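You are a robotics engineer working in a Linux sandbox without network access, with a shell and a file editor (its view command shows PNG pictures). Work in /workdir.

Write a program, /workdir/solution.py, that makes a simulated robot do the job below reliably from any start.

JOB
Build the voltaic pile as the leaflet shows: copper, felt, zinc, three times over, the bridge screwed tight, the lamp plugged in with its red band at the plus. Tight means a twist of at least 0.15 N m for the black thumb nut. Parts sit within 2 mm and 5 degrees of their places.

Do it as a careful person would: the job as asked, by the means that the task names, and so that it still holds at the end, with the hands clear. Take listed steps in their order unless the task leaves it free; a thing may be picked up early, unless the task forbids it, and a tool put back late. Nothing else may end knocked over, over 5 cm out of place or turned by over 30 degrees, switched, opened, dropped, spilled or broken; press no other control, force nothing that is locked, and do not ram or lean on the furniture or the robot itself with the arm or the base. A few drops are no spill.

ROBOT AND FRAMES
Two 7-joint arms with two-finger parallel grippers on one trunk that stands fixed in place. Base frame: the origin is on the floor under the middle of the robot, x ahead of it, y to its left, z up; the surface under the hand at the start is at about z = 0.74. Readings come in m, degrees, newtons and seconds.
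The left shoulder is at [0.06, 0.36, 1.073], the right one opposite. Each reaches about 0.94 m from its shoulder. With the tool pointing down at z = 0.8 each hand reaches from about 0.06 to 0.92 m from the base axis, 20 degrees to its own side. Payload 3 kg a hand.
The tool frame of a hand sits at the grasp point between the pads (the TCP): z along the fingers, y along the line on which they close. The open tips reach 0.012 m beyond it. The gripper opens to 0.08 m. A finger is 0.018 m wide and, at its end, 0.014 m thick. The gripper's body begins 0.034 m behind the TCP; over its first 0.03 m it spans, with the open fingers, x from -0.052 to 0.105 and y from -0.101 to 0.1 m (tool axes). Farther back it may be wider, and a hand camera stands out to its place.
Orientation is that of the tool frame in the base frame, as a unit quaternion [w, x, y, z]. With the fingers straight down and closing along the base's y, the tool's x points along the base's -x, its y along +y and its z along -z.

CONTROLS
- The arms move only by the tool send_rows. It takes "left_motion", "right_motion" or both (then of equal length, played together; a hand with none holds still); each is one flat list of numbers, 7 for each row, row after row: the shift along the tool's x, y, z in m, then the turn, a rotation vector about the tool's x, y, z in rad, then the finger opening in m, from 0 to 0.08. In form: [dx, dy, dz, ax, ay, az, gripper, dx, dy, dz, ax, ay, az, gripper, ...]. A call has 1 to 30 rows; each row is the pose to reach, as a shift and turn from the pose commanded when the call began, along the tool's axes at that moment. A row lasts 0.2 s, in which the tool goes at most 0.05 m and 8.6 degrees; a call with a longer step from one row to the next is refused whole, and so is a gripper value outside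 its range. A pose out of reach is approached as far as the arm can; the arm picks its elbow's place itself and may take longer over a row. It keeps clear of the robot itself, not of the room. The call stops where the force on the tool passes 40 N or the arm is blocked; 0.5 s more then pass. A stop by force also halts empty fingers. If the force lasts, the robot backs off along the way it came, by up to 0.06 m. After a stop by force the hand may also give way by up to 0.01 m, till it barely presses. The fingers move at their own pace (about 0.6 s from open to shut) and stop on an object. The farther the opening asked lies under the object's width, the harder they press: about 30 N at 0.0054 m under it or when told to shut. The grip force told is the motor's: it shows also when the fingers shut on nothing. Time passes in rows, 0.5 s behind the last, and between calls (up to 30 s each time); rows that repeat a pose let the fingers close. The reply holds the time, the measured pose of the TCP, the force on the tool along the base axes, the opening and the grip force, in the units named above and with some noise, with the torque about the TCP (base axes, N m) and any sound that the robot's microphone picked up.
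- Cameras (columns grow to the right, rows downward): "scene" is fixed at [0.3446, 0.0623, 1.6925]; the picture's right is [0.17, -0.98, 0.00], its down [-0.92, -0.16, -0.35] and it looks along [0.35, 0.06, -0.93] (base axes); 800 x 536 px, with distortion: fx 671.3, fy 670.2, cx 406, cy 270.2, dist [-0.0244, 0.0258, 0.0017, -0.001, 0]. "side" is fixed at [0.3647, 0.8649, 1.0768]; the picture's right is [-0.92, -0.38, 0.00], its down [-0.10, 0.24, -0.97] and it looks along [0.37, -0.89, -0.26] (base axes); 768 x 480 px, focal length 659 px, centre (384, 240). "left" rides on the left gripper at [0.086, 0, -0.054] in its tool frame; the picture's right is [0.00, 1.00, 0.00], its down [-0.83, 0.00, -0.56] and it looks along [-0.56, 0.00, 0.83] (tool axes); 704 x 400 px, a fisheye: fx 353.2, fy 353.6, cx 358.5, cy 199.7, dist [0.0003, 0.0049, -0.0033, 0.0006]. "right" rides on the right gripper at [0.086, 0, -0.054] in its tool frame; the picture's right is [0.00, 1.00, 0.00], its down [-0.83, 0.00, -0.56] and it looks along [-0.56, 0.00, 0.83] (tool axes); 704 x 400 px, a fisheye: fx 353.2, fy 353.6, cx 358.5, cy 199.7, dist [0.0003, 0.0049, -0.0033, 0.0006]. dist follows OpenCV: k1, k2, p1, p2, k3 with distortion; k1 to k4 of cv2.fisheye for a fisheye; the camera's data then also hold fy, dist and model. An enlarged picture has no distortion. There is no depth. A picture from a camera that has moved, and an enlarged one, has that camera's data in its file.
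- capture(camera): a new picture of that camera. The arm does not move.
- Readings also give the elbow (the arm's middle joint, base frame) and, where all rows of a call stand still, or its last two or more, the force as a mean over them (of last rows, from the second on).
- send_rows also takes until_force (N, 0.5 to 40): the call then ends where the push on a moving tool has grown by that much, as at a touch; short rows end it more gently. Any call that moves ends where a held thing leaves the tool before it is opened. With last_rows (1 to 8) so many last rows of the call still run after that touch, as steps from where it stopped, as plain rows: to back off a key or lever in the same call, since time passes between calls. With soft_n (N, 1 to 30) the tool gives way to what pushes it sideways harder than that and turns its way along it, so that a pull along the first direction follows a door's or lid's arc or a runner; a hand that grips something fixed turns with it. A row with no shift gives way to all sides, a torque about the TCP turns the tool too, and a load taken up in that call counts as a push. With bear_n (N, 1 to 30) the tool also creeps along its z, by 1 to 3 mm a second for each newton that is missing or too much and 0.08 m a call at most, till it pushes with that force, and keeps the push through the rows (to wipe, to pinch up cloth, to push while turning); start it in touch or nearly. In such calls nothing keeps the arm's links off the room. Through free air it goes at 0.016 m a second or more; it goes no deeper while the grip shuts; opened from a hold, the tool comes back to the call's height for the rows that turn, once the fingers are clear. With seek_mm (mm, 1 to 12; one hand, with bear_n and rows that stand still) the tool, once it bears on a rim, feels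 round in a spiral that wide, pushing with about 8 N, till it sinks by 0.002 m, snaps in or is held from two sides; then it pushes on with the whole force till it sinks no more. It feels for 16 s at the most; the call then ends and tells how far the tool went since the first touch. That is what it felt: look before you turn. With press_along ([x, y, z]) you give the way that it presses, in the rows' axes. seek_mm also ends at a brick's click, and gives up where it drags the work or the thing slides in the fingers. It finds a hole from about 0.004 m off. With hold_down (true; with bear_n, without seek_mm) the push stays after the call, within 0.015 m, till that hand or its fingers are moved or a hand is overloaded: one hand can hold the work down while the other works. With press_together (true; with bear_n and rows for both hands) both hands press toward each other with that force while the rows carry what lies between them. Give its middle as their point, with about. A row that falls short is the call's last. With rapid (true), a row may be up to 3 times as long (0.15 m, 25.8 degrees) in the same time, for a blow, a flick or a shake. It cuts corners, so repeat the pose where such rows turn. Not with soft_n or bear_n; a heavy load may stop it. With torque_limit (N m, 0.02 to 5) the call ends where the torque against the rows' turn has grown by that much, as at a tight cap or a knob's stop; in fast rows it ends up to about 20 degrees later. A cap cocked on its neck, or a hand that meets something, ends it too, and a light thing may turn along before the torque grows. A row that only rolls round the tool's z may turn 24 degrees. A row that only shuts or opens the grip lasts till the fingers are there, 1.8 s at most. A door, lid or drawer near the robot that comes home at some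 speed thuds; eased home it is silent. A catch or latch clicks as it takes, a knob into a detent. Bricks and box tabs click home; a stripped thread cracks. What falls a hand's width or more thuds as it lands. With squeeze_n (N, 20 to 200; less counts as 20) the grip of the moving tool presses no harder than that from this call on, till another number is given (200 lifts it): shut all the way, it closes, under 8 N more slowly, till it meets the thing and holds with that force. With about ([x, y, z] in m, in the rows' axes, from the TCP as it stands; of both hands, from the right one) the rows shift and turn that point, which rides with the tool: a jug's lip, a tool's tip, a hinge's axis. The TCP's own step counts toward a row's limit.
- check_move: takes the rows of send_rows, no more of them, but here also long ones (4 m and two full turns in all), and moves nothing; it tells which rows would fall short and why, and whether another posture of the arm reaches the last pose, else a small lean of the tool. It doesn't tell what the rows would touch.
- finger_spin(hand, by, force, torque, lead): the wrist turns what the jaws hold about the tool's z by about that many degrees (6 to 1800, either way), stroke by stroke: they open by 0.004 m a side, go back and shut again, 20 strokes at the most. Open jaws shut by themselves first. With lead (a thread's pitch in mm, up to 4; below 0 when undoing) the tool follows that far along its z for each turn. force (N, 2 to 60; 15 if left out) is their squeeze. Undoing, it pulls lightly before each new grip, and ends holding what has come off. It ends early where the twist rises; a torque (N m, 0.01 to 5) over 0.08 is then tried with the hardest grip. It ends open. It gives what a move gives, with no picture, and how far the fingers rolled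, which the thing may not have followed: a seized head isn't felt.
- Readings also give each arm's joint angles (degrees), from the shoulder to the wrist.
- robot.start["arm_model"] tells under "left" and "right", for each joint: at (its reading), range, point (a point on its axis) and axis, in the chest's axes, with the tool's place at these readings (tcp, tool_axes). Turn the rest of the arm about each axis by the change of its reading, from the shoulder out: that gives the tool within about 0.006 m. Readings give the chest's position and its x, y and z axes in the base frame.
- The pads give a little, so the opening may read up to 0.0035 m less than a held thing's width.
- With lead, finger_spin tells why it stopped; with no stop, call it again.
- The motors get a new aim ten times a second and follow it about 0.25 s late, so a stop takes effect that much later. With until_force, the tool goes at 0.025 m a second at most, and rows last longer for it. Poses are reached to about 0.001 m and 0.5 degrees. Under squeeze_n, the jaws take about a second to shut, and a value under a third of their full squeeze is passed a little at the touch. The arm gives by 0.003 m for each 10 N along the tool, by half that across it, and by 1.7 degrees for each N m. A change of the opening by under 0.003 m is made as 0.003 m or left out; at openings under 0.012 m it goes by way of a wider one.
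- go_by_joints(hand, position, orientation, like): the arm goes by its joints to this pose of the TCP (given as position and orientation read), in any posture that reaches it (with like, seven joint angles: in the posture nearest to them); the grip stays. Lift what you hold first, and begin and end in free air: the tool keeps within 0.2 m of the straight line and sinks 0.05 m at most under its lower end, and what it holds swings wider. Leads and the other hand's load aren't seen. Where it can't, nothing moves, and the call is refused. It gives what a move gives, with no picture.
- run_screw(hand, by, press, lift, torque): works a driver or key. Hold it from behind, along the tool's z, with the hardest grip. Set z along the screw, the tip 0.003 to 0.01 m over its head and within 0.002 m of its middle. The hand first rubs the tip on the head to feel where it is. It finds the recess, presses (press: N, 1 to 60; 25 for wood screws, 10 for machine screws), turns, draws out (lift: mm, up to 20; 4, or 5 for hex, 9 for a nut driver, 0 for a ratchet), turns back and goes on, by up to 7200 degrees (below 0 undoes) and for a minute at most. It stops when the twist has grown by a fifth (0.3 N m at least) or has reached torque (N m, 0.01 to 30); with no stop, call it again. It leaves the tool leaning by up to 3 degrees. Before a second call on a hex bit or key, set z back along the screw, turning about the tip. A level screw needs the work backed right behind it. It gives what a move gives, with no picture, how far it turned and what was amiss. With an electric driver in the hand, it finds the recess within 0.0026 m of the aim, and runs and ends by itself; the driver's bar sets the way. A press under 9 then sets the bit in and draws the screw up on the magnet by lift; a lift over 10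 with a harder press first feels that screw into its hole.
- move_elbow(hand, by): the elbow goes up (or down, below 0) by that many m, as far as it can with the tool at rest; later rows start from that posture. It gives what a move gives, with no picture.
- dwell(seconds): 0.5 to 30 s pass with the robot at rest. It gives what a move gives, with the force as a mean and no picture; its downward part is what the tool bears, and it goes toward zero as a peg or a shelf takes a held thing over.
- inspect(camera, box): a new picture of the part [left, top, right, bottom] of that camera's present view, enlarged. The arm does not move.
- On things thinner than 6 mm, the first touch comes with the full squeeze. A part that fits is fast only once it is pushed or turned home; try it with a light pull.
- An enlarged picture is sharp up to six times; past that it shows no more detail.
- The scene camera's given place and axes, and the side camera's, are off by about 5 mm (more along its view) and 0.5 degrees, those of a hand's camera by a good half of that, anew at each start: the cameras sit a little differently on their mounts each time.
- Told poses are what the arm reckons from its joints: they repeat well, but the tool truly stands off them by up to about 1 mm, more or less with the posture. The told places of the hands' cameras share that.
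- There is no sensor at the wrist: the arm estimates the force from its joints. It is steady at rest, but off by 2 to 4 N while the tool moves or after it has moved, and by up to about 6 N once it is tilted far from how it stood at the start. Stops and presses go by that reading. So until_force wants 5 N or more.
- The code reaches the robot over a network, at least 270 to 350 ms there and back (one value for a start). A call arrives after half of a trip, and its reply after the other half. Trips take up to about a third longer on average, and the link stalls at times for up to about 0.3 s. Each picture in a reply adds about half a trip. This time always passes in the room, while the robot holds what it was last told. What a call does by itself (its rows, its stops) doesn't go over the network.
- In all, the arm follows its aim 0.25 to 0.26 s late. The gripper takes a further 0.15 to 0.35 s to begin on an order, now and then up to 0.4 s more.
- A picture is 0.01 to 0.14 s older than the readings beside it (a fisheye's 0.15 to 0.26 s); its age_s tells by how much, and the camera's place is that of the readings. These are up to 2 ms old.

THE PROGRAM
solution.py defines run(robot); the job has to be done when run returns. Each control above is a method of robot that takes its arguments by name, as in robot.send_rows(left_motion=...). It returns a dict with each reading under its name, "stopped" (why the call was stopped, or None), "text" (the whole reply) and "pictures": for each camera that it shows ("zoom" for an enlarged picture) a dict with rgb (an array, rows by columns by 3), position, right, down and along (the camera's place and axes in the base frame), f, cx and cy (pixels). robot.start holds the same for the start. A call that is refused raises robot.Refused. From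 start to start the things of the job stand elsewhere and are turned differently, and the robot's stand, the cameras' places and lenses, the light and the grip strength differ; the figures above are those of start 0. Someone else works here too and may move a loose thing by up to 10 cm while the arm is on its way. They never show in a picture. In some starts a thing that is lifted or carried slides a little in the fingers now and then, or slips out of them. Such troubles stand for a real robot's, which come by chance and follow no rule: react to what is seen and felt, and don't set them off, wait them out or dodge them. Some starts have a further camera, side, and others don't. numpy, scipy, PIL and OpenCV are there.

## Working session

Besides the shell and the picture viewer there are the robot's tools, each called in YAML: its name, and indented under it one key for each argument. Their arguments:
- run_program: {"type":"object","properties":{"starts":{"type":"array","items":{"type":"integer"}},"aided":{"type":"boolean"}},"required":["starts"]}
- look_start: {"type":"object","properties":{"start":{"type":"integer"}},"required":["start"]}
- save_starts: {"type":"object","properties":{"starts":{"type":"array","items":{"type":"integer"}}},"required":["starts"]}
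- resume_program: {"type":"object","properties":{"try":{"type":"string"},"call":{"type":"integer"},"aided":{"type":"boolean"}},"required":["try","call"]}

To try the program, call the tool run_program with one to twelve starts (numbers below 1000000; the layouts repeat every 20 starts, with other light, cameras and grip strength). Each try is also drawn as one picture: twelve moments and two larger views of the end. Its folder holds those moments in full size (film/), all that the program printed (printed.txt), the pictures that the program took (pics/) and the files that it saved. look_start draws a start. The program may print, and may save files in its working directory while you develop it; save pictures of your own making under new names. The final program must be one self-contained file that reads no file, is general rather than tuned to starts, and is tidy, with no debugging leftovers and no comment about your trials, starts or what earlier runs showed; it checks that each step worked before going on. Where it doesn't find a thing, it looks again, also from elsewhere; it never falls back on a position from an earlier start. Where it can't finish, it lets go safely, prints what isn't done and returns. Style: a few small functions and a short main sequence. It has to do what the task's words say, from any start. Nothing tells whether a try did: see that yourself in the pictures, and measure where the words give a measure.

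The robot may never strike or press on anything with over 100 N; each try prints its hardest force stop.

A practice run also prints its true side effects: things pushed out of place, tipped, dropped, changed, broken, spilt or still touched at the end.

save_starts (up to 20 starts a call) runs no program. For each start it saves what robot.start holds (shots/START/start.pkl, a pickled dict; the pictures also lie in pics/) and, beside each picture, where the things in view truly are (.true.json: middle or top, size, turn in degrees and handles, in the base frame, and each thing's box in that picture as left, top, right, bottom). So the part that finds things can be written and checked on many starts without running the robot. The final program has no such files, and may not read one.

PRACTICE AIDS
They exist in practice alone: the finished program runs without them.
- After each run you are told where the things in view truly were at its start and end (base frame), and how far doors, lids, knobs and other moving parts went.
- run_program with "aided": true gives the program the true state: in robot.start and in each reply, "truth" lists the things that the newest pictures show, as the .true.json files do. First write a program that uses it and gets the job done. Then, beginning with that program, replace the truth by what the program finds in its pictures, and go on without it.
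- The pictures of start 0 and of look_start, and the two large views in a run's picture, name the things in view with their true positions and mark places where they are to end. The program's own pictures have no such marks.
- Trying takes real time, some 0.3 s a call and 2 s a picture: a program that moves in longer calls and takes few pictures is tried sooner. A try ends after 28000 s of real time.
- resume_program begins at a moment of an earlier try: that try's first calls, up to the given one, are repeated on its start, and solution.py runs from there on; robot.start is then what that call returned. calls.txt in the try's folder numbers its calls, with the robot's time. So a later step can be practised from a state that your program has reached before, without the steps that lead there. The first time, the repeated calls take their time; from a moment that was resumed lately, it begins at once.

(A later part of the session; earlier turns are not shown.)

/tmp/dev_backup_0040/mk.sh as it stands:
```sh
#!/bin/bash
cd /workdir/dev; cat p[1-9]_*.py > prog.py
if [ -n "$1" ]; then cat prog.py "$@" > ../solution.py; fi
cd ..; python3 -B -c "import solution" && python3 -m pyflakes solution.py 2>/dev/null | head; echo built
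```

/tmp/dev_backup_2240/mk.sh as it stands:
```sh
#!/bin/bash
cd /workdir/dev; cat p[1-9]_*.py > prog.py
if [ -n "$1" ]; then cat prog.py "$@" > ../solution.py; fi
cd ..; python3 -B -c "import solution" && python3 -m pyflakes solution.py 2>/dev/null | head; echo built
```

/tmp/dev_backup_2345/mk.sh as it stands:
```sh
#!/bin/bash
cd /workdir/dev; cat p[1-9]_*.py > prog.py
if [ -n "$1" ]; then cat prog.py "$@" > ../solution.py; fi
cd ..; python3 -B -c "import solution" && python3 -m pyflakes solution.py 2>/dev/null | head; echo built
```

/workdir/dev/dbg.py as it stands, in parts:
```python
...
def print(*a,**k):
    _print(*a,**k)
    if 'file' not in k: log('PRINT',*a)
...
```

View /workdir/runs/062_start201/film.png

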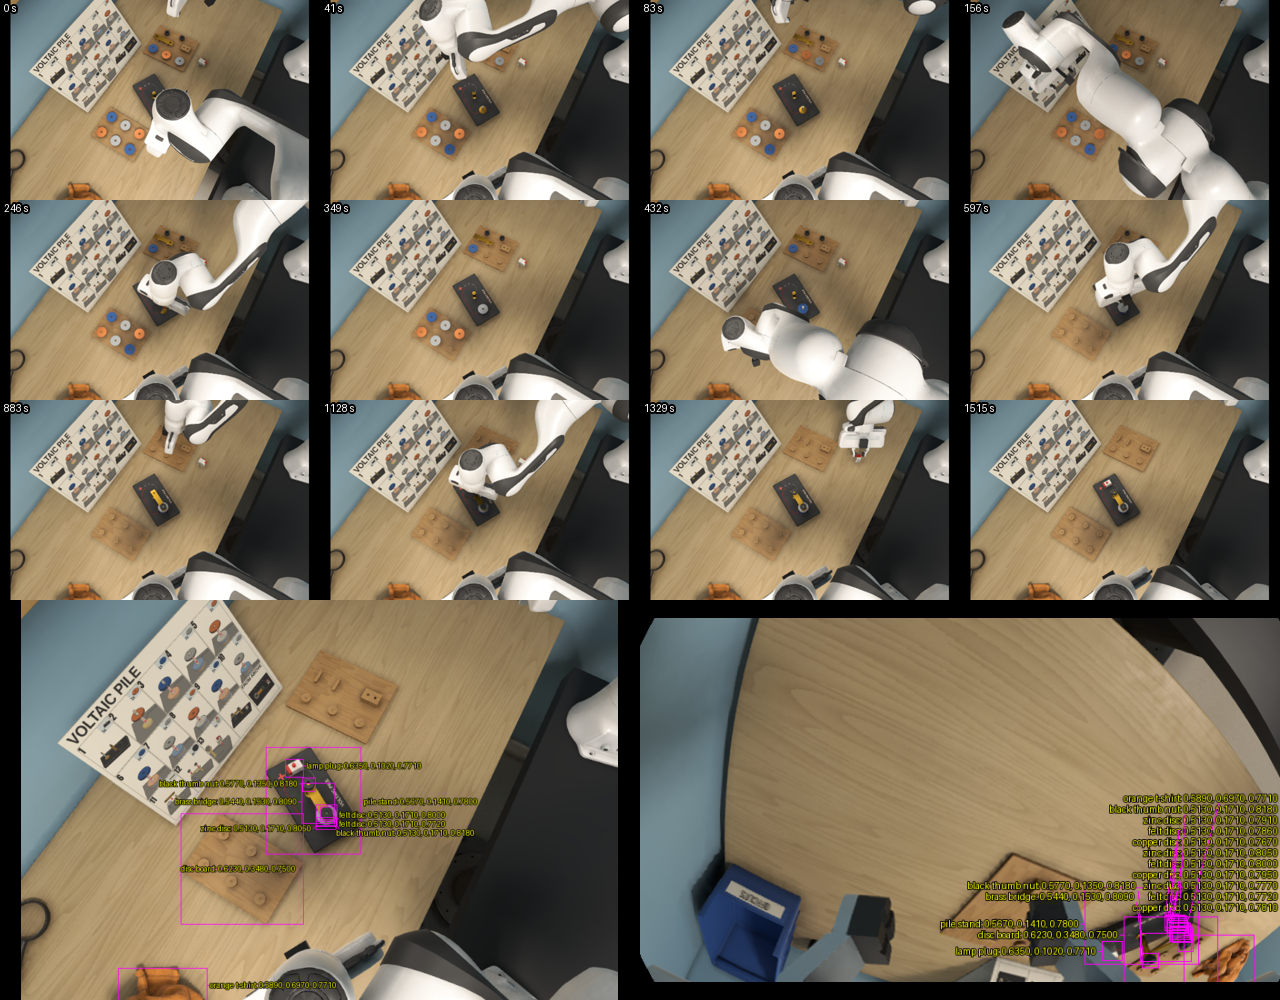

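run_program:
  starts: [210,211,212,213,214,215,216,217,218,219]

```text
start 210: the program ran to its end; ended at 1388 s after 444 calls; force stops 1, the hardest at 40 N; side effects: none; picture: runs/063_start210/film.png
truly, at the start (base frame, m): pile stand middle [0.688, 0.154, 0.78], turned 138.0 degrees; copper disc middle [0.813, 0.442, 0.759], turned -96.0 degrees; felt disc middle [0.67, 0.458, 0.76], turned -96.0 degrees; zinc disc middle [0.663, -0.022, 0.759], turned -90.0 degrees; copper disc middle [0.661, 0.382, 0.759], turned -96.0 degrees; felt disc middle [0.807, -0.022, 0.76], turned -90.0 degrees; zinc disc middle [0.733, 0.375, 0.759], turned -96.0 degrees; copper disc middle [0.735, -0.022, 0.759], turned -90.0 degrees; felt disc middle [0.805, 0.367, 0.76], turned -96.0 degrees; zinc disc middle [0.741, 0.45, 0.759], turned -96.0 degrees; brass bridge middle [0.785, -0.09, 0.759], turned 0.0 degrees; black thumb nut middle [0.772, -0.151, 0.755], turned 29.0 degrees; black thumb nut middle [0.831, -0.139, 0.755], turned 109.0 degrees; lamp plug middle [0.612, -0.097, 0.755], turned 180.0 degrees; fittings board middle [0.735, -0.075, 0.753], turned -90.0 degrees; disc board middle [0.737, 0.412, 0.75], turned -96.0 degrees
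truly, at the end (base frame, m): pile stand middle [0.687, 0.153, 0.78], turned 138.0 degrees; copper disc middle [0.733, 0.112, 0.781], turned -124.0 degrees; felt disc middle [0.733, 0.112, 0.772], turned -130.0 degrees; zinc disc middle [0.734, 0.112, 0.777], turned -89.0 degrees; copper disc middle [0.733, 0.112, 0.767], turned -132.0 degrees; felt disc middle [0.733, 0.112, 0.799], turned -66.0 degrees; zinc disc middle [0.733, 0.112, 0.791], turned -117.0 degrees; copper disc middle [0.733, 0.112, 0.795], turned -89.0 degrees; felt disc middle [0.733, 0.111, 0.786], turned -120.0 degrees; zinc disc middle [0.733, 0.112, 0.804], turned -138.0 degrees; brass bridge middle [0.706, 0.136, 0.809], turned 138.0 degrees; black thumb nut middle [0.733, 0.112, 0.818], turned 133.0 degrees; black thumb nut middle [0.678, 0.161, 0.818], turned -14.0 degrees; lamp plug middle [0.629, 0.206, 0.771], turned 138.0 degrees; disc board middle [0.737, 0.412, 0.75], turned -96.0 degrees
Step 1: the part slipped out of the fingers.
The pile is built.

start 211: the program ran to its end; ended at 1171 s after 347 calls; force stops 0; side effects: none; picture: runs/063_start211/film.png
truly, at the start (base frame, m): pile stand middle [0.647, -0.002, 0.78], turned -169.0 degrees; copper disc middle [0.711, 0.305, 0.759], turned -91.0 degrees; felt disc middle [0.567, 0.308, 0.76], turned -91.0 degrees; zinc disc middle [0.563, -0.172, 0.759], turned -90.0 degrees; copper disc middle [0.566, 0.232, 0.759], turned -91.0 degrees; felt disc middle [0.707, -0.172, 0.76], turned -90.0 degrees; zinc disc middle [0.638, 0.23, 0.759], turned -91.0 degrees; copper disc middle [0.635, -0.172, 0.759], turned -90.0 degrees; felt disc middle [0.71, 0.229, 0.76], turned -91.0 degrees; zinc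 disc middle [0.639, 0.306, 0.759], turned -91.0 degrees; brass bridge middle [0.685, -0.24, 0.759], turned 0.0 degrees; black thumb nut middle [0.7, -0.294, 0.755], turned -90.0 degrees; black thumb nut middle [0.625, -0.294, 0.755], turned -90.0 degrees; lamp plug middle [0.487, -0.224, 0.75], turned 20.0 degrees; fittings board middle [0.635, -0.225, 0.753], turned -90.0 degrees; disc board middle [0.638, 0.268, 0.75], turned -91.0 degrees
truly, at the end (base frame, m): pile stand middle [0.646, -0.002, 0.78], turned -169.0 degrees; copper disc middle [0.707, 0.01, 0.795], turned -135.0 degrees; felt disc middle [0.707, 0.01, 0.772], turned -126.0 degrees; zinc disc middle [0.707, 0.009, 0.777], turned -80.0 degrees; copper disc middle [0.706, 0.01, 0.781], turned -106.0 degrees; felt disc middle [0.707, 0.01, 0.786], turned -65.0 degrees; zinc disc middle [0.707, 0.009, 0.805], turned -106.0 degrees; copper disc middle [0.707, 0.009, 0.767], turned -87.0 degrees; felt disc middle [0.707, 0.01, 0.8], turned -131.0 degrees; zinc disc middle [0.707, 0.009, 0.791], turned -126.0 degrees; brass bridge middle [0.671, 0.003, 0.809], turned 11.0 degrees; black thumb nut middle [0.707, 0.01, 0.818], turned 11.0 degrees; black thumb nut middle [0.635, -0.005, 0.818], turned 65.0 degrees; lamp plug middle [0.57, -0.018, 0.771], turned -169.0 degrees; orange t-shirt middle [0.589, 0.597, 0.771], its own corners (two of the hem, then the upper outer ends) [[0.621, 0.608, 0.749], [0.595, 0.615, 0.741], [0.531, 0.683, 0.741], [0.616, 0.497, 0.742]], the middle of its top edge [0.545, 0.58, 0.742], 21% lying open; fittings board middle [0.634, -0.225, 0.753], turned -90.0 degrees
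The pile is built.

start 212: the program ran to its end; ended at 1234 s after 359 calls; force stops 0; side effects: none; picture: runs/063_start212/film.png
truly, at the start (base frame, m): pile stand middle [0.648, 0.018, 0.78], turned -164.0 degrees; copper disc middle [0.799, 0.294, 0.759], turned -82.0 degrees; felt disc middle [0.656, 0.274, 0.76], turned -82.0 degrees; zinc disc middle [0.663, -0.171, 0.759], turned -91.0 degrees; copper disc middle [0.667, 0.199, 0.759], turned -82.0 degrees; felt disc middle [0.807, -0.172, 0.76], turned -90.0 degrees; zinc disc middle [0.738, 0.209, 0.759], turned -82.0 degrees; copper disc middle [0.735, -0.172, 0.759], turned -90.0 degrees; felt disc middle [0.809, 0.218, 0.76], turned -82.0 degrees; zinc disc middle [0.728, 0.284, 0.759], turned -82.0 degrees; brass bridge middle [0.785, -0.24, 0.759], turned 0.0 degrees; black thumb nut middle [0.832, -0.29, 0.755], turned -121.0 degrees; black thumb nut middle [0.756, -0.295, 0.755], turned 116.0 degrees; lamp plug middle [0.642, -0.205, 0.758], turned 58.0 degrees; fittings board middle [0.735, -0.225, 0.753], turned -90.0 degrees; disc board middle [0.733, 0.246, 0.75], turned -82.0 degrees
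truly, at the end (base frame, m): pile stand middle [0.648, 0.018, 0.78], turned -164.0 degrees; copper disc middle [0.708, 0.035, 0.795], turned -110.0 degrees; felt disc middle [0.707, 0.035, 0.772], turned -110.0 degrees; zinc disc middle [0.707, 0.036, 0.791], turned -73.0 degrees; copper disc middle [0.707, 0.036, 0.781], turned -93.0 degrees; felt disc middle [0.707, 0.036, 0.786], turned -54.0 degrees; zinc disc middle [0.707, 0.036, 0.777], turned -96.0 degrees; copper disc middle [0.707, 0.036, 0.767], turned -72.0 degrees; felt disc middle [0.707, 0.036, 0.8], turned -120.0 degrees; zinc disc middle [0.707, 0.036, 0.804], turned -109.0 degrees; brass bridge middle [0.671, 0.025, 0.809], turned 17.0 degrees; black thumb nut middle [0.636, 0.015, 0.818], turned 58.0 degrees; black thumb nut middle [0.707, 0.036, 0.818], turned -150.0 degrees; lamp plug middle [0.573, -0.003, 0.771], turned -164.0 degrees; orange t-shirt middle [0.689, 0.597, 0.771], its own corners (two of the hem, then the upper outer ends) [[0.721, 0.608, 0.749], [0.695, 0.615, 0.741], [0.631, 0.683, 0.741], [0.716, 0.497, 0.742]], the middle of its top edge [0.645, 0.58, 0.742], 21% lying open
Step 4: the part slipped out of the fingers.
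The pile is built.

start 213: the program ran to its end; ended at 1260 s after 393 calls; force stops 0; side effects: none; picture: runs/063_start213/film.png
truly, at the start (base frame, m): pile stand middle [0.594, 0.029, 0.78], turned -156.0 degrees; copper disc middle [0.747, 0.318, 0.759], turned -83.0 degrees; felt disc middle [0.604, 0.299, 0.76], turned -83.0 degrees; zinc disc middle [0.623, -0.17, 0.759], turned -88.0 degrees; copper disc middle [0.614, 0.224, 0.759], turned -83.0 degrees; felt disc middle [0.767, -0.166, 0.76], turned -88.0 degrees; zinc disc middle [0.685, 0.233, 0.759], turned -83.0 degrees; copper disc middle [0.695, -0.168, 0.759], turned -88.0 degrees; felt disc middle [0.757, 0.243, 0.76], turned -83.0 degrees; zinc disc middle [0.675, 0.309, 0.759], turned -83.0 degrees; brass bridge middle [0.747, -0.235, 0.759], turned 2.0 degrees; black thumb nut middle [0.764, -0.288, 0.755], turned -88.0 degrees; black thumb nut middle [0.689, -0.29, 0.755], turned -88.0 degrees; lamp plug middle [0.54, -0.282, 0.75], turned -86.0 degrees; fittings board middle [0.697, -0.221, 0.753], turned -88.0 degrees; disc board middle [0.68, 0.271, 0.75], turned -83.0 degrees
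truly, at the end (base frame, m): pile stand middle [0.594, 0.029, 0.78], turned -156.0 degrees; copper disc middle [0.65, 0.054, 0.78], turned -102.0 degrees; felt disc middle [0.65, 0.054, 0.785], turned -106.0 degrees; zinc disc middle [0.65, 0.054, 0.777], turned -63.0 degrees; copper disc middle [0.651, 0.055, 0.794], turned -85.0 degrees; felt disc middle [0.651, 0.054, 0.799], turned -56.0 degrees; zinc disc middle [0.65, 0.054, 0.79], turned -96.0 degrees; copper disc middle [0.651, 0.054, 0.767], turned -66.0 degrees; felt disc middle [0.65, 0.054, 0.772], turned -99.0 degrees; zinc disc middle [0.65, 0.054, 0.804], turned -103.0 degrees; brass bridge middle [0.617, 0.04, 0.809], turned 24.0 degrees; black thumb nut middle [0.651, 0.054, 0.817], turned -68.0 degrees; black thumb nut middle [0.583, 0.024, 0.818], turned 92.0 degrees; lamp plug middle [0.523, -0.002, 0.771], turned -156.0 degrees; orange t-shirt middle [0.639, 0.597, 0.771], its own corners (two of the hem, then the upper outer ends) [[0.671, 0.608, 0.749], [0.645, 0.615, 0.741], [0.581, 0.683, 0.741], [0.666, 0.497, 0.742]], the middle of its top edge [0.595, 0.58, 0.742], 21% lying open; disc board middle [0.68, 0.271, 0.75], turned -83.0 degrees
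The pile is built.

start 214: the program ran to its end; ended at 1235 s after 380 calls; force stops 0; side effects: none; picture: runs/063_start214/film.png
truly, at the start (base frame, m): pile stand middle [0.606, 0.146, 0.78], turned -179.0 degrees; copper disc middle [0.714, 0.355, 0.759], turned -91.0 degrees; felt disc middle [0.57, 0.357, 0.76], turned -91.0 degrees; zinc disc middle [0.563, -0.122, 0.759], turned -90.0 degrees; copper disc middle [0.569, 0.281, 0.759], turned -91.0 degrees; felt disc middle [0.707, -0.122, 0.76], turned -90.0 degrees; zinc disc middle [0.641, 0.28, 0.759], turned -91.0 degrees; copper disc middle [0.635, -0.122, 0.759], turned -90.0 degrees; felt disc middle [0.713, 0.279, 0.76], turned -91.0 degrees; zinc disc middle [0.642, 0.356, 0.759], turned -91.0 degrees; brass bridge middle [0.685, -0.19, 0.759], turned 0.0 degrees; black thumb nut middle [0.7, -0.244, 0.755], turned -90.0 degrees; black thumb nut middle [0.625, -0.244, 0.755], turned -90.0 degrees; lamp plug middle [0.474, -0.21, 0.75], turned 39.0 degrees; disc board middle [0.642, 0.318, 0.75], turned -91.0 degrees; fittings board middle [0.635, -0.175, 0.753], turned -90.0 degrees
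truly, at the end (base frame, m): pile stand middle [0.605, 0.145, 0.78], turned -179.0 degrees; copper disc middle [0.667, 0.145, 0.767], turned -103.0 degrees; felt disc middle [0.667, 0.146, 0.772], turned -111.0 degrees; zinc disc middle [0.667, 0.146, 0.791], turned -57.0 degrees; copper disc middle [0.667, 0.146, 0.781], turned -98.0 degrees; felt disc middle [0.667, 0.146, 0.8], turned -58.0 degrees; zinc disc middle [0.667, 0.146, 0.777], turned -98.0 degrees; copper disc middle [0.667, 0.145, 0.795], turned -57.0 degrees; felt disc middle [0.667, 0.146, 0.786], turned -110.0 degrees; zinc disc middle [0.667, 0.146, 0.804], turned -98.0 degrees; brass bridge middle [0.63, 0.146, 0.809], turned 1.0 degrees; black thumb nut middle [0.594, 0.145, 0.818], turned 71.0 degrees; black thumb nut middle [0.667, 0.146, 0.818], turned 32.0 degrees; lamp plug middle [0.528, 0.144, 0.771], turned -179.0 degrees; orange t-shirt middle [0.589, 0.647, 0.771], its own corners (two of the hem, then the upper outer ends) [[0.621, 0.658, 0.749], [0.595, 0.665, 0.741], [0.531, 0.733, 0.741], [0.616, 0.547, 0.742]], the middle of its top edge [0.545, 0.63, 0.742], 21% lying open; disc board middle [0.642, 0.318, 0.75], turned -91.0 degrees
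The pile is built.

start 215: the program ran to its end; ended at 1196 s after 366 calls; force stops 0; side effects: none; picture: runs/063_start215/film.png
truly, at the start (base frame, m): pile stand middle [0.626, 0.027, 0.78], turned -172.0 degrees; copper disc middle [0.749, 0.298, 0.759], turned -90.0 degrees; felt disc middle [0.605, 0.298, 0.76], turned -90.0 degrees; zinc disc middle [0.621, -0.173, 0.759], turned -87.0 degrees; copper disc middle [0.604, 0.222, 0.759], turned -90.0 degrees; felt disc middle [0.765, -0.167, 0.76], turned -87.0 degrees; zinc disc middle [0.676, 0.222, 0.759], turned -90.0 degrees; copper disc middle [0.693, -0.17, 0.759], turned -87.0 degrees; felt disc middle [0.748, 0.222, 0.76], turned -90.0 degrees; zinc disc middle [0.677, 0.298, 0.759], turned -90.0 degrees; brass bridge middle [0.746, -0.236, 0.759], turned 3.0 degrees; black thumb nut middle [0.783, -0.297, 0.755], turned 83.0 degrees; black thumb nut middle [0.688, -0.293, 0.755], turned -87.0 degrees; lamp plug middle [0.52, -0.151, 0.75], turned 146.0 degrees; fittings board middle [0.695, -0.223, 0.753], turned -87.0 degrees; disc board middle [0.676, 0.26, 0.75], turned -90.0 degrees
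truly, at the end (base frame, m): pile stand middle [0.626, 0.026, 0.78], turned -172.0 degrees; copper disc middle [0.687, 0.035, 0.767], turned -107.0 degrees; felt disc middle [0.688, 0.034, 0.786], turned -99.0 degrees; zinc disc middle [0.688, 0.034, 0.791], turned -64.0 degrees; copper disc middle [0.688, 0.035, 0.781], turned -95.0 degrees; felt disc middle [0.688, 0.034, 0.799], turned -48.0 degrees; zinc disc middle [0.687, 0.035, 0.804], turned -107.0 degrees; copper disc middle [0.688, 0.035, 0.795], turned -61.0 degrees; felt disc middle [0.687, 0.035, 0.772], turned -99.0 degrees; zinc disc middle [0.687, 0.034, 0.777], turned -105.0 degrees; brass bridge middle [0.651, 0.029, 0.809], turned 8.0 degrees; black thumb nut middle [0.614, 0.025, 0.818], turned -86.0 degrees; black thumb nut middle [0.688, 0.035, 0.818], turned 1.0 degrees; lamp plug middle [0.549, 0.016, 0.771], turned -172.0 degrees; orange t-shirt middle [0.639, 0.597, 0.771], its own corners (two of the hem, then the upper outer ends) [[0.671, 0.608, 0.749], [0.645, 0.615, 0.741], [0.581, 0.683, 0.741], [0.666, 0.497, 0.742]], the middle of its top edge [0.595, 0.58, 0.742], 21% lying open; disc board middle [0.676, 0.26, 0.75], turned -90.0 degrees
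The pile is built.

start 216: the program ran to its end; ended at 1312 s after 395 calls; force stops 0; side effects: none; picture: runs/063_start216/film.png
truly, at the start (base frame, m): pile stand middle [0.567, 0.051, 0.78], turned -169.0 degrees; copper disc middle [0.709, 0.348, 0.759], turned -87.0 degrees; felt disc middle [0.566, 0.34, 0.76], turned -87.0 degrees; zinc disc middle [0.563, -0.122, 0.759], turned -90.0 degrees; copper disc middle [0.57, 0.264, 0.759], turned -87.0 degrees; felt disc middle [0.707, -0.122, 0.76], turned -90.0 degrees; zinc disc middle [0.642, 0.268, 0.759], turned -87.0 degrees; copper disc middle [0.635, -0.122, 0.759], turned -90.0 degrees; felt disc middle [0.714, 0.272, 0.76], turned -87.0 degrees; zinc disc middle [0.637, 0.344, 0.759], turned -87.0 degrees; brass bridge middle [0.685, -0.19, 0.759], turned 0.0 degrees; black thumb nut middle [0.61, -0.252, 0.755], turned 47.0 degrees; black thumb nut middle [0.604, -0.203, 0.755], turned -45.0 degrees; lamp plug middle [0.504, -0.221, 0.754], turned 149.0 degrees; disc board middle [0.64, 0.306, 0.75], turned -87.0 degrees; fittings board middle [0.635, -0.175, 0.753], turned -90.0 degrees
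truly, at the end (base frame, m): pile stand middle [0.567, 0.051, 0.78], turned -169.0 degrees; copper disc middle [0.627, 0.064, 0.795], turned -126.0 degrees; felt disc middle [0.627, 0.063, 0.772], turned -119.0 degrees; zinc disc middle [0.628, 0.064, 0.777], turned -79.0 degrees; copper disc middle [0.628, 0.063, 0.781], turned -120.0 degrees; felt disc middle [0.628, 0.063, 0.8], turned -51.0 degrees; zinc disc middle [0.628, 0.063, 0.791], turned -126.0 degrees; copper disc middle [0.627, 0.064, 0.767], turned -77.0 degrees; felt disc middle [0.628, 0.063, 0.786], turned -121.0 degrees; zinc disc middle [0.628, 0.063, 0.804], turned -113.0 degrees; brass bridge middle [0.592, 0.056, 0.809], turned 11.0 degrees; black thumb nut middle [0.628, 0.063, 0.818], turned 146.0 degrees; black thumb nut middle [0.555, 0.049, 0.818], turned 177.0 degrees; lamp plug middle [0.491, 0.035, 0.771], turned -169.0 degrees; orange t-shirt middle [0.589, 0.647, 0.771], its own corners (two of the hem, then the upper outer ends) [[0.621, 0.658, 0.749], [0.595, 0.665, 0.741], [0.531, 0.733, 0.741], [0.616, 0.547, 0.742]], the middle of its top edge [0.545, 0.63, 0.742], 21% lying open; disc board middle [0.64, 0.306, 0.75], turned -87.0 degrees
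Step 1: the part slipped out of the fingers.
Step 6: the part slipped out of the fingers.
The pile is built.

start 217: the program ran to its end; ended at 1241 s after 380 calls; force stops 0; side effects: none; picture: runs/063_start217/film.png
truly, at the start (base frame, m): pile stand middle [0.552, 0.097, 0.78], turned 161.0 degrees; copper disc middle [0.718, 0.335, 0.759], turned -92.0 degrees; felt disc middle [0.574, 0.341, 0.76], turned -92.0 degrees; zinc disc middle [0.576, -0.125, 0.759], turned -91.0 degrees; copper disc middle [0.571, 0.265, 0.759], turned -92.0 degrees; felt disc middle [0.719, -0.128, 0.76], turned -91.0 degrees; zinc disc middle [0.643, 0.262, 0.759], turned -92.0 degrees; copper disc middle [0.648, -0.127, 0.759], turned -91.0 degrees; felt disc middle [0.715, 0.259, 0.76], turned -92.0 degrees; zinc disc middle [0.646, 0.338, 0.759], turned -92.0 degrees; brass bridge middle [0.696, -0.195, 0.759], turned -1.0 degrees; black thumb nut middle [0.693, -0.243, 0.755], turned 46.0 degrees; black thumb nut middle [0.635, -0.248, 0.755], turned -91.0 degrees; lamp plug middle [0.52, -0.238, 0.755], turned 179.0 degrees; fittings board middle [0.647, -0.18, 0.753], turned -91.0 degrees; disc board middle [0.645, 0.3, 0.75], turned -92.0 degrees
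truly, at the end (base frame, m): pile stand middle [0.551, 0.097, 0.78], turned 161.0 degrees; copper disc middle [0.61, 0.077, 0.795], turned -133.0 degrees; felt disc middle [0.609, 0.076, 0.772], turned -128.0 degrees; zinc disc middle [0.61, 0.077, 0.777], turned -71.0 degrees; copper disc middle [0.609, 0.076, 0.781], turned -122.0 degrees; felt disc middle [0.61, 0.077, 0.8], turned -47.0 degrees; zinc disc middle [0.61, 0.077, 0.804], turned -118.0 degrees; copper disc middle [0.61, 0.076, 0.767], turned -75.0 degrees; felt disc middle [0.61, 0.077, 0.786], turned -112.0 degrees; zinc disc middle [0.61, 0.077, 0.791], turned -120.0 degrees; brass bridge middle [0.574, 0.089, 0.809], turned 161.0 degrees; black thumb nut middle [0.54, 0.101, 0.818], turned -154.0 degrees; black thumb nut middle [0.61, 0.077, 0.818], turned 9.0 degrees; lamp plug middle [0.477, 0.122, 0.771], turned 161.0 degrees; orange t-shirt middle [0.589, 0.647, 0.771], its own corners (two of the hem, then the upper outer ends) [[0.621, 0.658, 0.749], [0.595, 0.665, 0.741], [0.531, 0.733, 0.741], [0.616, 0.547, 0.742]], the middle of its top edge [0.545, 0.63, 0.742], 21% lying open; disc board middle [0.645, 0.3, 0.75], turned -92.0 degrees
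The pile is built.

start 218: the program ran to its end; ended at 1212 s after 361 calls; force stops 0; side effects: none; picture: runs/063_start218/film.png
truly, at the start (base frame, m): pile stand middle [0.649, -0.012, 0.78], turned 6.0 degrees; copper disc middle [0.745, 0.292, 0.759], turned -88.0 degrees; felt disc middle [0.602, 0.287, 0.76], turned -88.0 degrees; zinc disc middle [0.612, -0.179, 0.759], turned -85.0 degrees; copper disc middle [0.604, 0.212, 0.759], turned -88.0 degrees; felt disc middle [0.755, -0.167, 0.76], turned -85.0 degrees; zinc disc middle [0.676, 0.214, 0.759], turned -88.0 degrees; copper disc middle [0.684, -0.173, 0.759], turned -85.0 degrees; felt disc middle [0.748, 0.216, 0.76], turned -88.0 degrees; zinc disc middle [0.674, 0.29, 0.759], turned -88.0 degrees; brass bridge middle [0.739, -0.237, 0.759], turned 5.0 degrees; black thumb nut middle [0.728, -0.3, 0.755], turned -165.0 degrees; black thumb nut middle [0.684, -0.295, 0.755], turned -85.0 degrees; lamp plug middle [0.534, -0.213, 0.75], turned 91.0 degrees; fittings board middle [0.688, -0.226, 0.753], turned -85.0 degrees; disc board middle [0.675, 0.252, 0.75], turned -88.0 degrees
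truly, at the end (base frame, m): pile stand middle [0.648, -0.013, 0.78], turned 6.0 degrees; copper disc middle [0.587, -0.019, 0.767], turned -120.0 degrees; felt disc middle [0.587, -0.019, 0.785], turned -125.0 degrees; zinc disc middle [0.587, -0.018, 0.79], turned -72.0 degrees; copper disc middle [0.587, -0.019, 0.794], turned -119.0 degrees; felt disc middle [0.587, -0.019, 0.772], turned -69.0 degrees; zinc disc middle [0.586, -0.019, 0.804], turned -109.0 degrees; copper disc middle [0.587, -0.019, 0.78], turned -63.0 degrees; felt disc middle [0.586, -0.019, 0.799], turned -106.0 degrees; zinc disc middle [0.587, -0.019, 0.777], turned -121.0 degrees; brass bridge middle [0.623, -0.015, 0.809], turned 6.0 degrees; black thumb nut middle [0.586, -0.019, 0.817], turned -115.0 degrees; black thumb nut middle [0.66, -0.011, 0.818], turned 81.0 degrees; lamp plug middle [0.726, -0.004, 0.771], turned 6.0 degrees; orange t-shirt middle [0.639, 0.597, 0.771], its own corners (two of the hem, then the upper outer ends) [[0.671, 0.608, 0.749], [0.645, 0.615, 0.741], [0.581, 0.683, 0.741], [0.666, 0.497, 0.742]], the middle of its top edge [0.595, 0.58, 0.742], 21% lying open; fittings board middle [0.688, -0.226, 0.753], turned -85.0 degrees
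The pile is built.

start 219: the program ran to its end; ended at 1256 s after 364 calls; force stops 0; side effects: none; picture: runs/063_start219/film.png
truly, at the start (base frame, m): pile stand middle [0.64, 0.113, 0.78], turned 5.0 degrees; copper disc middle [0.715, 0.36, 0.759], turned -97.0 degrees; felt disc middle [0.572, 0.378, 0.76], turned -97.0 degrees; zinc disc middle [0.544, -0.129, 0.759], turned -86.0 degrees; copper disc middle [0.562, 0.303, 0.759], turned -97.0 degrees; felt disc middle [0.688, -0.118, 0.76], turned -86.0 degrees; zinc disc middle [0.634, 0.294, 0.759], turned -97.0 degrees; copper disc middle [0.616, -0.124, 0.759], turned -86.0 degrees; felt disc middle [0.705, 0.285, 0.76], turned -97.0 degrees; zinc disc middle [0.643, 0.369, 0.759], turned -97.0 degrees; brass bridge middle [0.671, -0.188, 0.759], turned 4.0 degrees; black thumb nut middle [0.667, -0.25, 0.755], turned 79.0 degrees; black thumb nut middle [0.615, -0.246, 0.755], turned -86.0 degrees; lamp plug middle [0.504, -0.221, 0.756], turned -176.0 degrees; fittings board middle [0.62, -0.177, 0.753], turned -86.0 degrees; voltaic pile leaflet middle [0.905, -0.011, 0.873], turned -90.0 degrees
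truly, at the end (base frame, m): pile stand middle [0.64, 0.112, 0.78], turned 5.0 degrees; copper disc middle [0.578, 0.108, 0.767], turned -122.0 degrees; felt disc middle [0.578, 0.107, 0.786], turned -129.0 degrees; zinc disc middle [0.578, 0.107, 0.804], turned -64.0 degrees; copper disc middle [0.578, 0.107, 0.781], turned -114.0 degrees; felt disc middle [0.578, 0.108, 0.799], turned -75.0 degrees; zinc disc middle [0.578, 0.108, 0.777], turned -116.0 degrees; copper disc middle [0.578, 0.107, 0.795], turned -66.0 degrees; felt disc middle [0.578, 0.108, 0.772], turned -117.0 degrees; zinc disc middle [0.578, 0.107, 0.791], turned -123.0 degrees; brass bridge middle [0.614, 0.11, 0.809], turned 4.0 degrees; black thumb nut middle [0.578, 0.107, 0.818], turned 169.0 degrees; black thumb nut middle [0.652, 0.113, 0.818], turned 77.0 degrees; lamp plug middle [0.717, 0.119, 0.771], turned 5.0 degrees; orange t-shirt middle [0.589, 0.647, 0.771], its own corners (two of the hem, then the upper outer ends) [[0.621, 0.658, 0.749], [0.595, 0.665, 0.741], [0.531, 0.733, 0.741], [0.616, 0.547, 0.742]], the middle of its top edge [0.545, 0.63, 0.742], 21% lying open; disc board middle [0.639, 0.331, 0.75], turned -97.0 degrees
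Step 13: the hand met something on its way to the plug.
The pile is built.
```

```bash
cd /workdir; cp solution.py dev/final_0930.py; ls runs/063_start210; head -c 1200 runs/063_start210/calls.txt; echo; grep -n -i "40 N\|passed\|stop" runs/063_start210/calls.txt | head -20 | cut -c1-260; echo; grep -n finger_spin runs/063_start210/calls.txt | cut -c1-300
```

```text
calls.txt
film
film.png
pics
printed.txt
solution.py
1 3.2 s send_rows
2 6.0 s send_rows
3 6.3 s capture
4 9.1 s send_rows
5 9.4 s capture
6 10.2 s inspect
7 13.1 s send_rows
8 13.4 s inspect
9 16.8 s send_rows
10 17.1 s inspect
11 21.1 s send_rows
12 21.4 s inspect
13 23.6 s send_rows
14 25.6 s send_rows
15 25.9 s inspect
16 28.1 s send_rows
17 30.1 s send_rows
18 30.5 s inspect
19 35.1 s send_rows
20 37.9 s send_rows
21 38.2 s capture
22 41.4 s send_rows
23 41.7 s capture
24 42.3 s inspect
25 45.1 s send_rows
26 45.4 s inspect
27 49.0 s send_rows
28 49.3 s inspect
29 52.9 s send_rows
30 53.2 s inspect
31 56.5 s send_rows
32 56.8 s inspect
33 59.1 s send_rows
34 61.1 s send_rows
35 61.4 s inspect
36 66.9 s send_rows
37 67.2 s inspect
38 70.1 s send_rows
39 70.4 s inspect
40 73.5 s send_rows
41 73.8 s inspect
42 74.6 s inspect
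43 75.8 s inspect
44 77.5 s inspect
45 79.4 s inspect
46 84.9 s inspect
47 86.9 s inspect
48 93.4 s inspect
49 103.0 s send_rows
50 103.3 s inspect
51 108.9 s inspect
52 117.1 s send_rows
53 117.4 s inspect
54 125.6 s inspect
55 127.5 s inspect
56 138.3 s send_rows
57 138.6 s inspect
58 150.2 s send_rows
59 153.8 s send_rows
60 154.1 s inspect
61 155.2 s inspect
62 161.1 s inspect
63 172.2 s send_rows
64 172.5 

301:301 749.8 s finger_spin
303:303 805.1 s finger_spin
305:305 858.4 s finger_spin
307:307 876.1 s finger_spin
309:309 891.0 s finger_spin
311:311 905.0 s finger_spin
345:345 1034.5 s finger_spin
348:348 1085.2 s finger_spin
351:351 1143.2 s finger_spin
353:353 1157.8 s finger_spin
355:355 1172.1 s finger_spin
```

View /workdir/runs/063_start210/film.png

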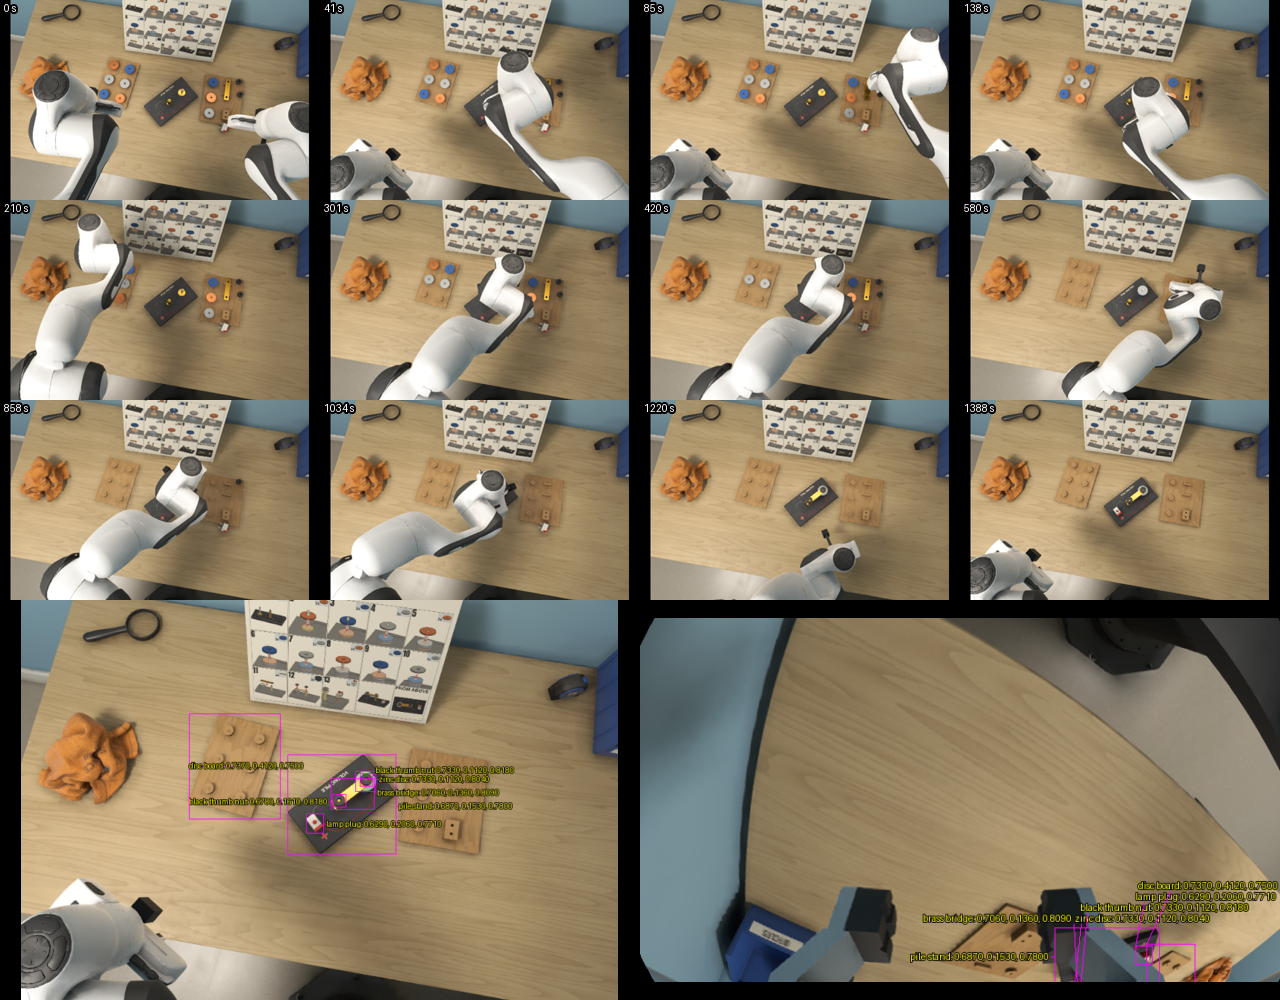

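```bash
cd /workdir/dev; cat dbg.py | head -120; ./mk.sh dbg.py; sed -n 356,444p ../runs/063_start210/calls.txt | tr '\n' ';'
```

```text
# ==== debug harness
import sys,functools,time as _t
np.set_printoptions(suppress=True,precision=2,linewidth=250)
_truth=[]; _log=[None]; _n=[0]; _clock=[0,0]
def log(*a):
    if _log[0] is None: _log[0]=open('log.txt','w')
    _print(f'[{_clock[1]} {_clock[0]:.0f}s]',*a,file=_log[0],flush=True)
def show(T): return f"{(T[:3,3]*1e3).round(1)} y{heading(T):.1f} t{angle(T[:3,2],Z):.1f}"
def _name(m): return next((k for k,v in MODELS.items() if v.half==m.half and v.spots==m.spots),'?')
def _overlay(view,model,T,tag):
    im=np.clip(view.image,0,255).astype(np.uint8).copy()
    p,o,vis=edge_points(view,model.edges,T)
    for u in view.project(p)[vis]:
        if abs(u).max()<5000: cv2.circle(im,(int(round(u[0]*16)),int(round(u[1]*16))),16,(0,255,0),-1,cv2.LINE_AA,4)
    cv2.imwrite(f'o{_clock[1]:03d}_{tag}.jpg',im[...,::-1])
def _wrapfit(f):
    def g(view,model,start,*a,**k):
        T,q=f(view,model,start,*a,**k); who=sys._getframe(1).f_code.co_name
        if who not in('settle','best_fit','calibrate','look_closely','identify'):
            pm=paint_match(view,model,T)[1] if model.paint is not None else 0
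            log('  fit',who,_name(model),show(T),f'q{q:.2f} p{pm:.2f} d',difference(start,T).round(1)); _overlay(view,model,T,f'{who}_{_name(model)}_{q:.2f}')
        return T,q
    return g
fit,best_fit=map(_wrapfit,(fit,best_fit))
_lc=Bench.look_closely; _la=Arm.look_at; _lastview=[None]
def _la2(s,*a): _lastview[0]=_la(s,*a); return _lastview[0]
Arm.look_at=_la2
def look_closely(b,kind,T):
    model=MODELS[kind]; p=_lc(b,kind,T); view=_lastview[0]; who=sys._getframe(1).f_code.co_name
    U,q=(p.pose,p.quality) if p else (T,0)
    log('  fit',who,kind,show(U),f'q{q:.2f} p{paint_match(view,model,U)[1]:.2f} d',difference(T,model.turned_like(U,T)).round(1)); _overlay(view,model,U,f'{who}_{kind}_{q:.2f}')
    return p
Bench.look_closely=look_closely
_print=print
def print(*a,**k):
    _print(*a,**k)
    if 'file' not in k: log('PRINT',*a)
class _Spy:
    def __init__(s,r): s.r=r; s.start=r.start; s.Refused=r.Refused
    def __getattr__(s,name):
        def call(**k):
            out=getattr(s.r,name)(**k); _clock[1]+=1; _clock[0]=out.get('clock',_clock[0])
            side=k.get('hand') or ('left' if 'left_motion' in k else 'right' if 'right_motion' in k else None)
            if 'truth' in out: _truth[:]=[out['truth']]
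            if side:
                f=sys._getframe(1); names=[]
                while f and len(names)<6:
                    if f.f_code.co_name not in('_send2','send','move','<genexpr>','reach','rise','<lambda>'): names.append(f.f_code.co_name)
                    f=f.f_back
                log(side[0].upper(),'<'.join(names[:2]),np.round(np.array(out[side+'_position'])*1e3,1),'F',out[side+'_ft_force'],'o',round(out[side+'_opening']*1e3,1),out[side+'_grasp_force'],{a:b for a,b in k.items() if 'motion' not in a and a not in('hand','press_along')} or '',(out['stopped'] or '')[:110],out.get('heard',''),out.get('fingers rolled',''),'E%.0f'%(out[side+'_elbow'][1]*1e3))
            return out
        return call
_run=run
def run(robot):
    t0=_t.process_time(); _run(_Spy(robot)); log('cpu',_t.process_time()-t0)
_bp=Route.best_pick; _bs=Route.best_stop
def _bs2(s,arm):
    n,T=_bs(s,arm); log('STOP',s.kind,n,T is not None and show(T@inv(arm.held))); return n,T
Route.best_stop=_bs2
_inst=install
def install(b,step):
    log('==== step',len(b.placed)+1,step.kind); return _inst(b,step)
built
356 1174.1 s send_rows;357 1174.4 s inspect;358 1178.3 s send_rows;359 1180.1 s send_rows;360 1180.4 s inspect;361 1193.6 s send_rows;362 1196.4 s send_rows;363 1198.0 s send_rows;364 1200.6 s send_rows;365 1203.2 s send_rows;366 1207.6 s send_rows;367 1209.1 s move_elbow;368 1211.1 s send_rows;369 1213.1 s send_rows;370 1213.4 s inspect;371 1215.7 s send_rows;372 1220.1 s send_rows;373 1221.7 s send_rows;374 1224.1 s send_rows;375 1228.5 s send_rows;376 1230.7 s send_rows;377 1232.7 s send_rows;378 1235.5 s send_rows;379 1238.0 s send_rows;380 1238.4 s inspect;381 1247.4 s send_rows;382 1250.0 s send_rows;383 1251.9 s send_rows;384 1254.5 s send_rows;385 1257.3 s send_rows;386 1258.5 s move_elbow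;387 1260.5 s send_rows;388 1261.9 s move_elbow;389 1264.7 s send_rows;390 1266.0 s move_elbow;391 1268.0 s send_rows;392 1270.7 s send_rows;393 1271.0 s inspect;394 1271.6 s inspect;395 1274.3 s send_rows;396 1276.4 s send_rows;397 1279.0 s send_rows;398 1280.4 s send_rows;399 1282.8 s send_rows;400 1284.0 s move_elbow;401 1286.3 s send_rows;402 1288.5 s send_rows;403 1289.8 s move_elbow;404 1291.6 s send_rows;405 1296.0 s send_rows;406 1297.8 s send_rows;407 1298.1 s inspect;408 1304.0 s send_rows;409 1306.8 s send_rows;410 1308.4 s send_rows;411 1311.0 s send_rows;412 1313.6 s send_rows;413 1318.0 s send_rows;414 1319.7 s move_elbow;415 1322.4 s send_rows;416 1324.4 s send_rows;417 1324.7 s inspect;418 1325.3 s inspect;419 1328.0 s send_rows;420 1330.1 s send_rows;421 1332.7 s send_rows;422 1334.3 s send_rows;423 1336.8 s send_rows;424 1341.0 s send_rows;425 1342.8 s send_rows;426 1343.1 s inspect;427 1354.0 s send_rows;428 1356.8 s send_rows;429 1358.4 s send_rows;430 1361.0 s send_rows;431 1363.6 s send_rows;432 1367.4 s send_rows;433 1369.4 s send_rows;434 1369.7 s inspect;435 1370.3 s inspect;436 1372.8 s send_rows;437 1375.0 s send_rows;438 1377.3 s send_rows;439 1378.8 s send_rows;440 1380.4 s send_rows;441 1382.5 s send_rows;442 1382.8 s inspect;443 1384.9 s send_rows;444 1388.3 s send_rows;
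```

run_program:
  starts: [210]
  aided: true

```text
start 210: the program ran to its end; ended at 1353 s after 444 calls; force stops 0; side effects: none; picture: runs/064_start210/film.png
truly, at the start (base frame, m): pile stand middle [0.688, 0.154, 0.78], turned 138.0 degrees; copper disc middle [0.813, 0.442, 0.759], turned -96.0 degrees; felt disc middle [0.67, 0.458, 0.76], turned -96.0 degrees; zinc disc middle [0.663, -0.022, 0.759], turned -90.0 degrees; copper disc middle [0.661, 0.382, 0.759], turned -96.0 degrees; felt disc middle [0.807, -0.022, 0.76], turned -90.0 degrees; zinc disc middle [0.733, 0.375, 0.759], turned -96.0 degrees; copper disc middle [0.735, -0.022, 0.759], turned -90.0 degrees; felt disc middle [0.805, 0.367, 0.76], turned -96.0 degrees; zinc disc middle [0.741, 0.45, 0.759], turned -96.0 degrees; brass bridge middle [0.785, -0.09, 0.759], turned 0.0 degrees; black thumb nut middle [0.772, -0.151, 0.755], turned 29.0 degrees; black thumb nut middle [0.831, -0.139, 0.755], turned 109.0 degrees; lamp plug middle [0.612, -0.097, 0.755], turned 180.0 degrees; fittings board middle [0.735, -0.075, 0.753], turned -90.0 degrees; disc board middle [0.737, 0.412, 0.75], turned -96.0 degrees
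truly, at the end (base frame, m): pile stand middle [0.688, 0.154, 0.78], turned 138.0 degrees; copper disc middle [0.734, 0.112, 0.78], turned -126.0 degrees; felt disc middle [0.734, 0.113, 0.772], turned -136.0 degrees; zinc disc middle [0.734, 0.113, 0.79], turned -89.0 degrees; copper disc middle [0.734, 0.112, 0.767], turned -125.0 degrees; felt disc middle [0.734, 0.113, 0.799], turned -71.0 degrees; zinc disc middle [0.734, 0.113, 0.777], turned -122.0 degrees; copper disc middle [0.734, 0.113, 0.794], turned -93.0 degrees; felt disc middle [0.734, 0.113, 0.785], turned -120.0 degrees; zinc disc middle [0.734, 0.113, 0.804], turned -136.0 degrees; brass bridge middle [0.707, 0.137, 0.809], turned 139.0 degrees; black thumb nut middle [0.734, 0.112, 0.817], turned 92.0 degrees; black thumb nut middle [0.679, 0.162, 0.818], turned -5.0 degrees; lamp plug middle [0.63, 0.206, 0.771], turned 138.0 degrees; disc board middle [0.737, 0.412, 0.75], turned -96.0 degrees
Step 5: the part slipped out of the fingers.
The pile is built.
```

```bash
cd /workdir; grep -n "spin\|press" runs/064_start210/log.txt | cut -c1-260; cat > solution.py <<'E'
def run(robot):
    print(robot.start.get("stopped")); print(robot.start["text"][:900])
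E
sed -n 296,356p runs/063_start210/calls.txt | tr '\n' ';'
```

```text
92:[109 258s] L do<press [735.  110.9 823. ] F [0.3, -0.2, 2.4] o 35.4 40.7 {'bear_n': 6, 'seek_mm': 2} stopped in row 3 (left hand): it sank and bears again, or is held from two sides; the commanded pose is now th   E274
169:[177 402s] L do<press [736.4 111.3 822.5] F [-0.6, -1.2, 2.1] o 35.5 39.9 {'bear_n': 6, 'seek_mm': 2} stopped in row 3 (left hand): it sank and bears again, or is held from two sides; the commanded pose is now th   E252
232:[231 515s] R do<press [733.8 110.5 811.6] F [0.5, 1.6, 2.6] o 35.5 39.6 {'bear_n': 6, 'seek_mm': 2} stopped in row 3 (right hand): it sank and bears again, or is held from two sides; the commanded pose is now t   E-200
314:[302 732s] L do<spin [734.8 111.7 830.6] F [-0.5, 0.7, 1.9] o 38.8 0.0 {'by': 720, 'force': 15, 'torque': 0.25, 'lead': 1.25}   720.0 E280
316:[304 786s] L do<spin [734.5 112.6 828.4] F [-1.7, 0.3, 1.5] o 38.8 0.1 {'by': 720, 'force': 15, 'torque': 0.25, 'lead': 1.25}   720.0 E287
318:[306 839s] L do<spin [734.  111.6 826. ] F [1.0, -1.1, 1.3] o 39.4 0.1 {'by': 720, 'force': 15, 'torque': 0.25, 'lead': 1.25} the twist at the wrist rose to the torque asked for  638.0 E328
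320:[308 856s] L do<spin [734.4 112.2 826.6] F [0.3, 0.3, 0.4] o 38.2 0.0 {'by': 720, 'force': 40, 'torque': 0.25, 'lead': 1.25} the twist at the wrist rose to the torque asked for  2.0 E295
322:[310 871s] L do<spin [734.2 112.6 826.3] F [-1.8, 0.5, 2.0] o 38.2 0.0 {'by': 720, 'force': 40, 'torque': 0.25, 'lead': 1.25} the twist at the wrist rose to the torque asked for  1.0 E293
361:[344 1000s] L do<spin [678.7 161.1 831.5] F [-2.6, -0.6, 2.5] o 38.8 0.0 {'by': 720, 'force': 15, 'torque': 0.25, 'lead': 1.25}   720.0 E398
364:[347 1050s] L do<spin [679.  160.9 829.7] F [-1.8, -0.1, 0.3] o 38.8 0.1 {'by': 720, 'force': 15, 'torque': 0.25, 'lead': 1.25}   720.0 E401
367:[350 1108s] L do<spin [678.5 160.5 827.2] F [0.0, 1.3, 0.8] o 38.4 0.1 {'by': 720, 'force': 15, 'torque': 0.25, 'lead': 1.25} the twist at the wrist rose to the torque asked for  570.0 E329
369:[352 1123s] L do<spin [678.4 161.4 827.7] F [-1.2, -0.5, -0.8] o 38.4 0.2 {'by': 720, 'force': 40, 'torque': 0.25, 'lead': 1.25} the twist at the wrist rose to the torque asked for  2.0 E315
371:[354 1137s] L do<spin [678.8 161.4 827.6] F [-1.0, 1.3, 1.9] o 38.4 0.1 {'by': 720, 'force': 40, 'torque': 0.25, 'lead': 1.25} the twist at the wrist rose to the torque asked for  2.0 E314
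465:[439 1343s] L do<press [629.1 206.2 780.1] F [-4.4, 0.2, 26.5] o 35.2 42.7 {'bear_n': 28, 'soft_n': 4}  snap  E294
296 691.1 s inspect;297 691.7 s inspect;298 694.6 s send_rows;299 696.6 s send_rows;300 698.4 s send_rows;301 749.8 s finger_spin;302 751.6 s send_rows;303 805.1 s finger_spin;304 806.9 s send_rows;305 858.4 s finger_spin;306 861.4 s send_rows;307 876.1 s finger_spin;308 878.5 s send_rows;309 891.0 s finger_spin;310 892.8 s send_rows;311 905.0 s finger_spin;312 907.0 s send_rows;313 907.4 s inspect;314 912.4 s send_rows;315 916.4 s send_rows;316 918.2 s send_rows;317 918.5 s inspect;318 926.5 s send_rows;319 929.1 s send_rows;320 930.7 s send_rows;321 933.3 s send_rows;322 936.4 s send_rows;323 940.8 s send_rows;324 942.8 s send_rows;325 943.1 s inspect;326 945.4 s send_rows;327 949.8 s send_rows;328 951.2 s send_rows;329 954.3 s send_rows;330 958.1 s send_rows;331 961.7 s send_rows;332 963.5 s send_rows;333 963.8 s inspect;334 970.5 s send_rows;335 973.3 s send_rows;336 974.7 s send_rows;337 977.3 s send_rows;338 980.3 s send_rows;339 983.7 s send_rows;340 984.0 s inspect;341 984.6 s inspect;342 987.4 s send_rows;343 989.5 s send_rows;344 991.6 s send_rows;345 1034.5 s finger_spin;346 1038.9 s send_rows;347 1041.5 s send_rows;348 1085.2 s finger_spin;349 1089.7 s send_rows;350 1092.3 s send_rows;351 1143.2 s finger_spin;352 1145.0 s send_rows;353 1157.8 s finger_spin;354 1159.8 s send_rows;355 1172.1 s finger_spin;356 1174.1 s send_rows;
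```

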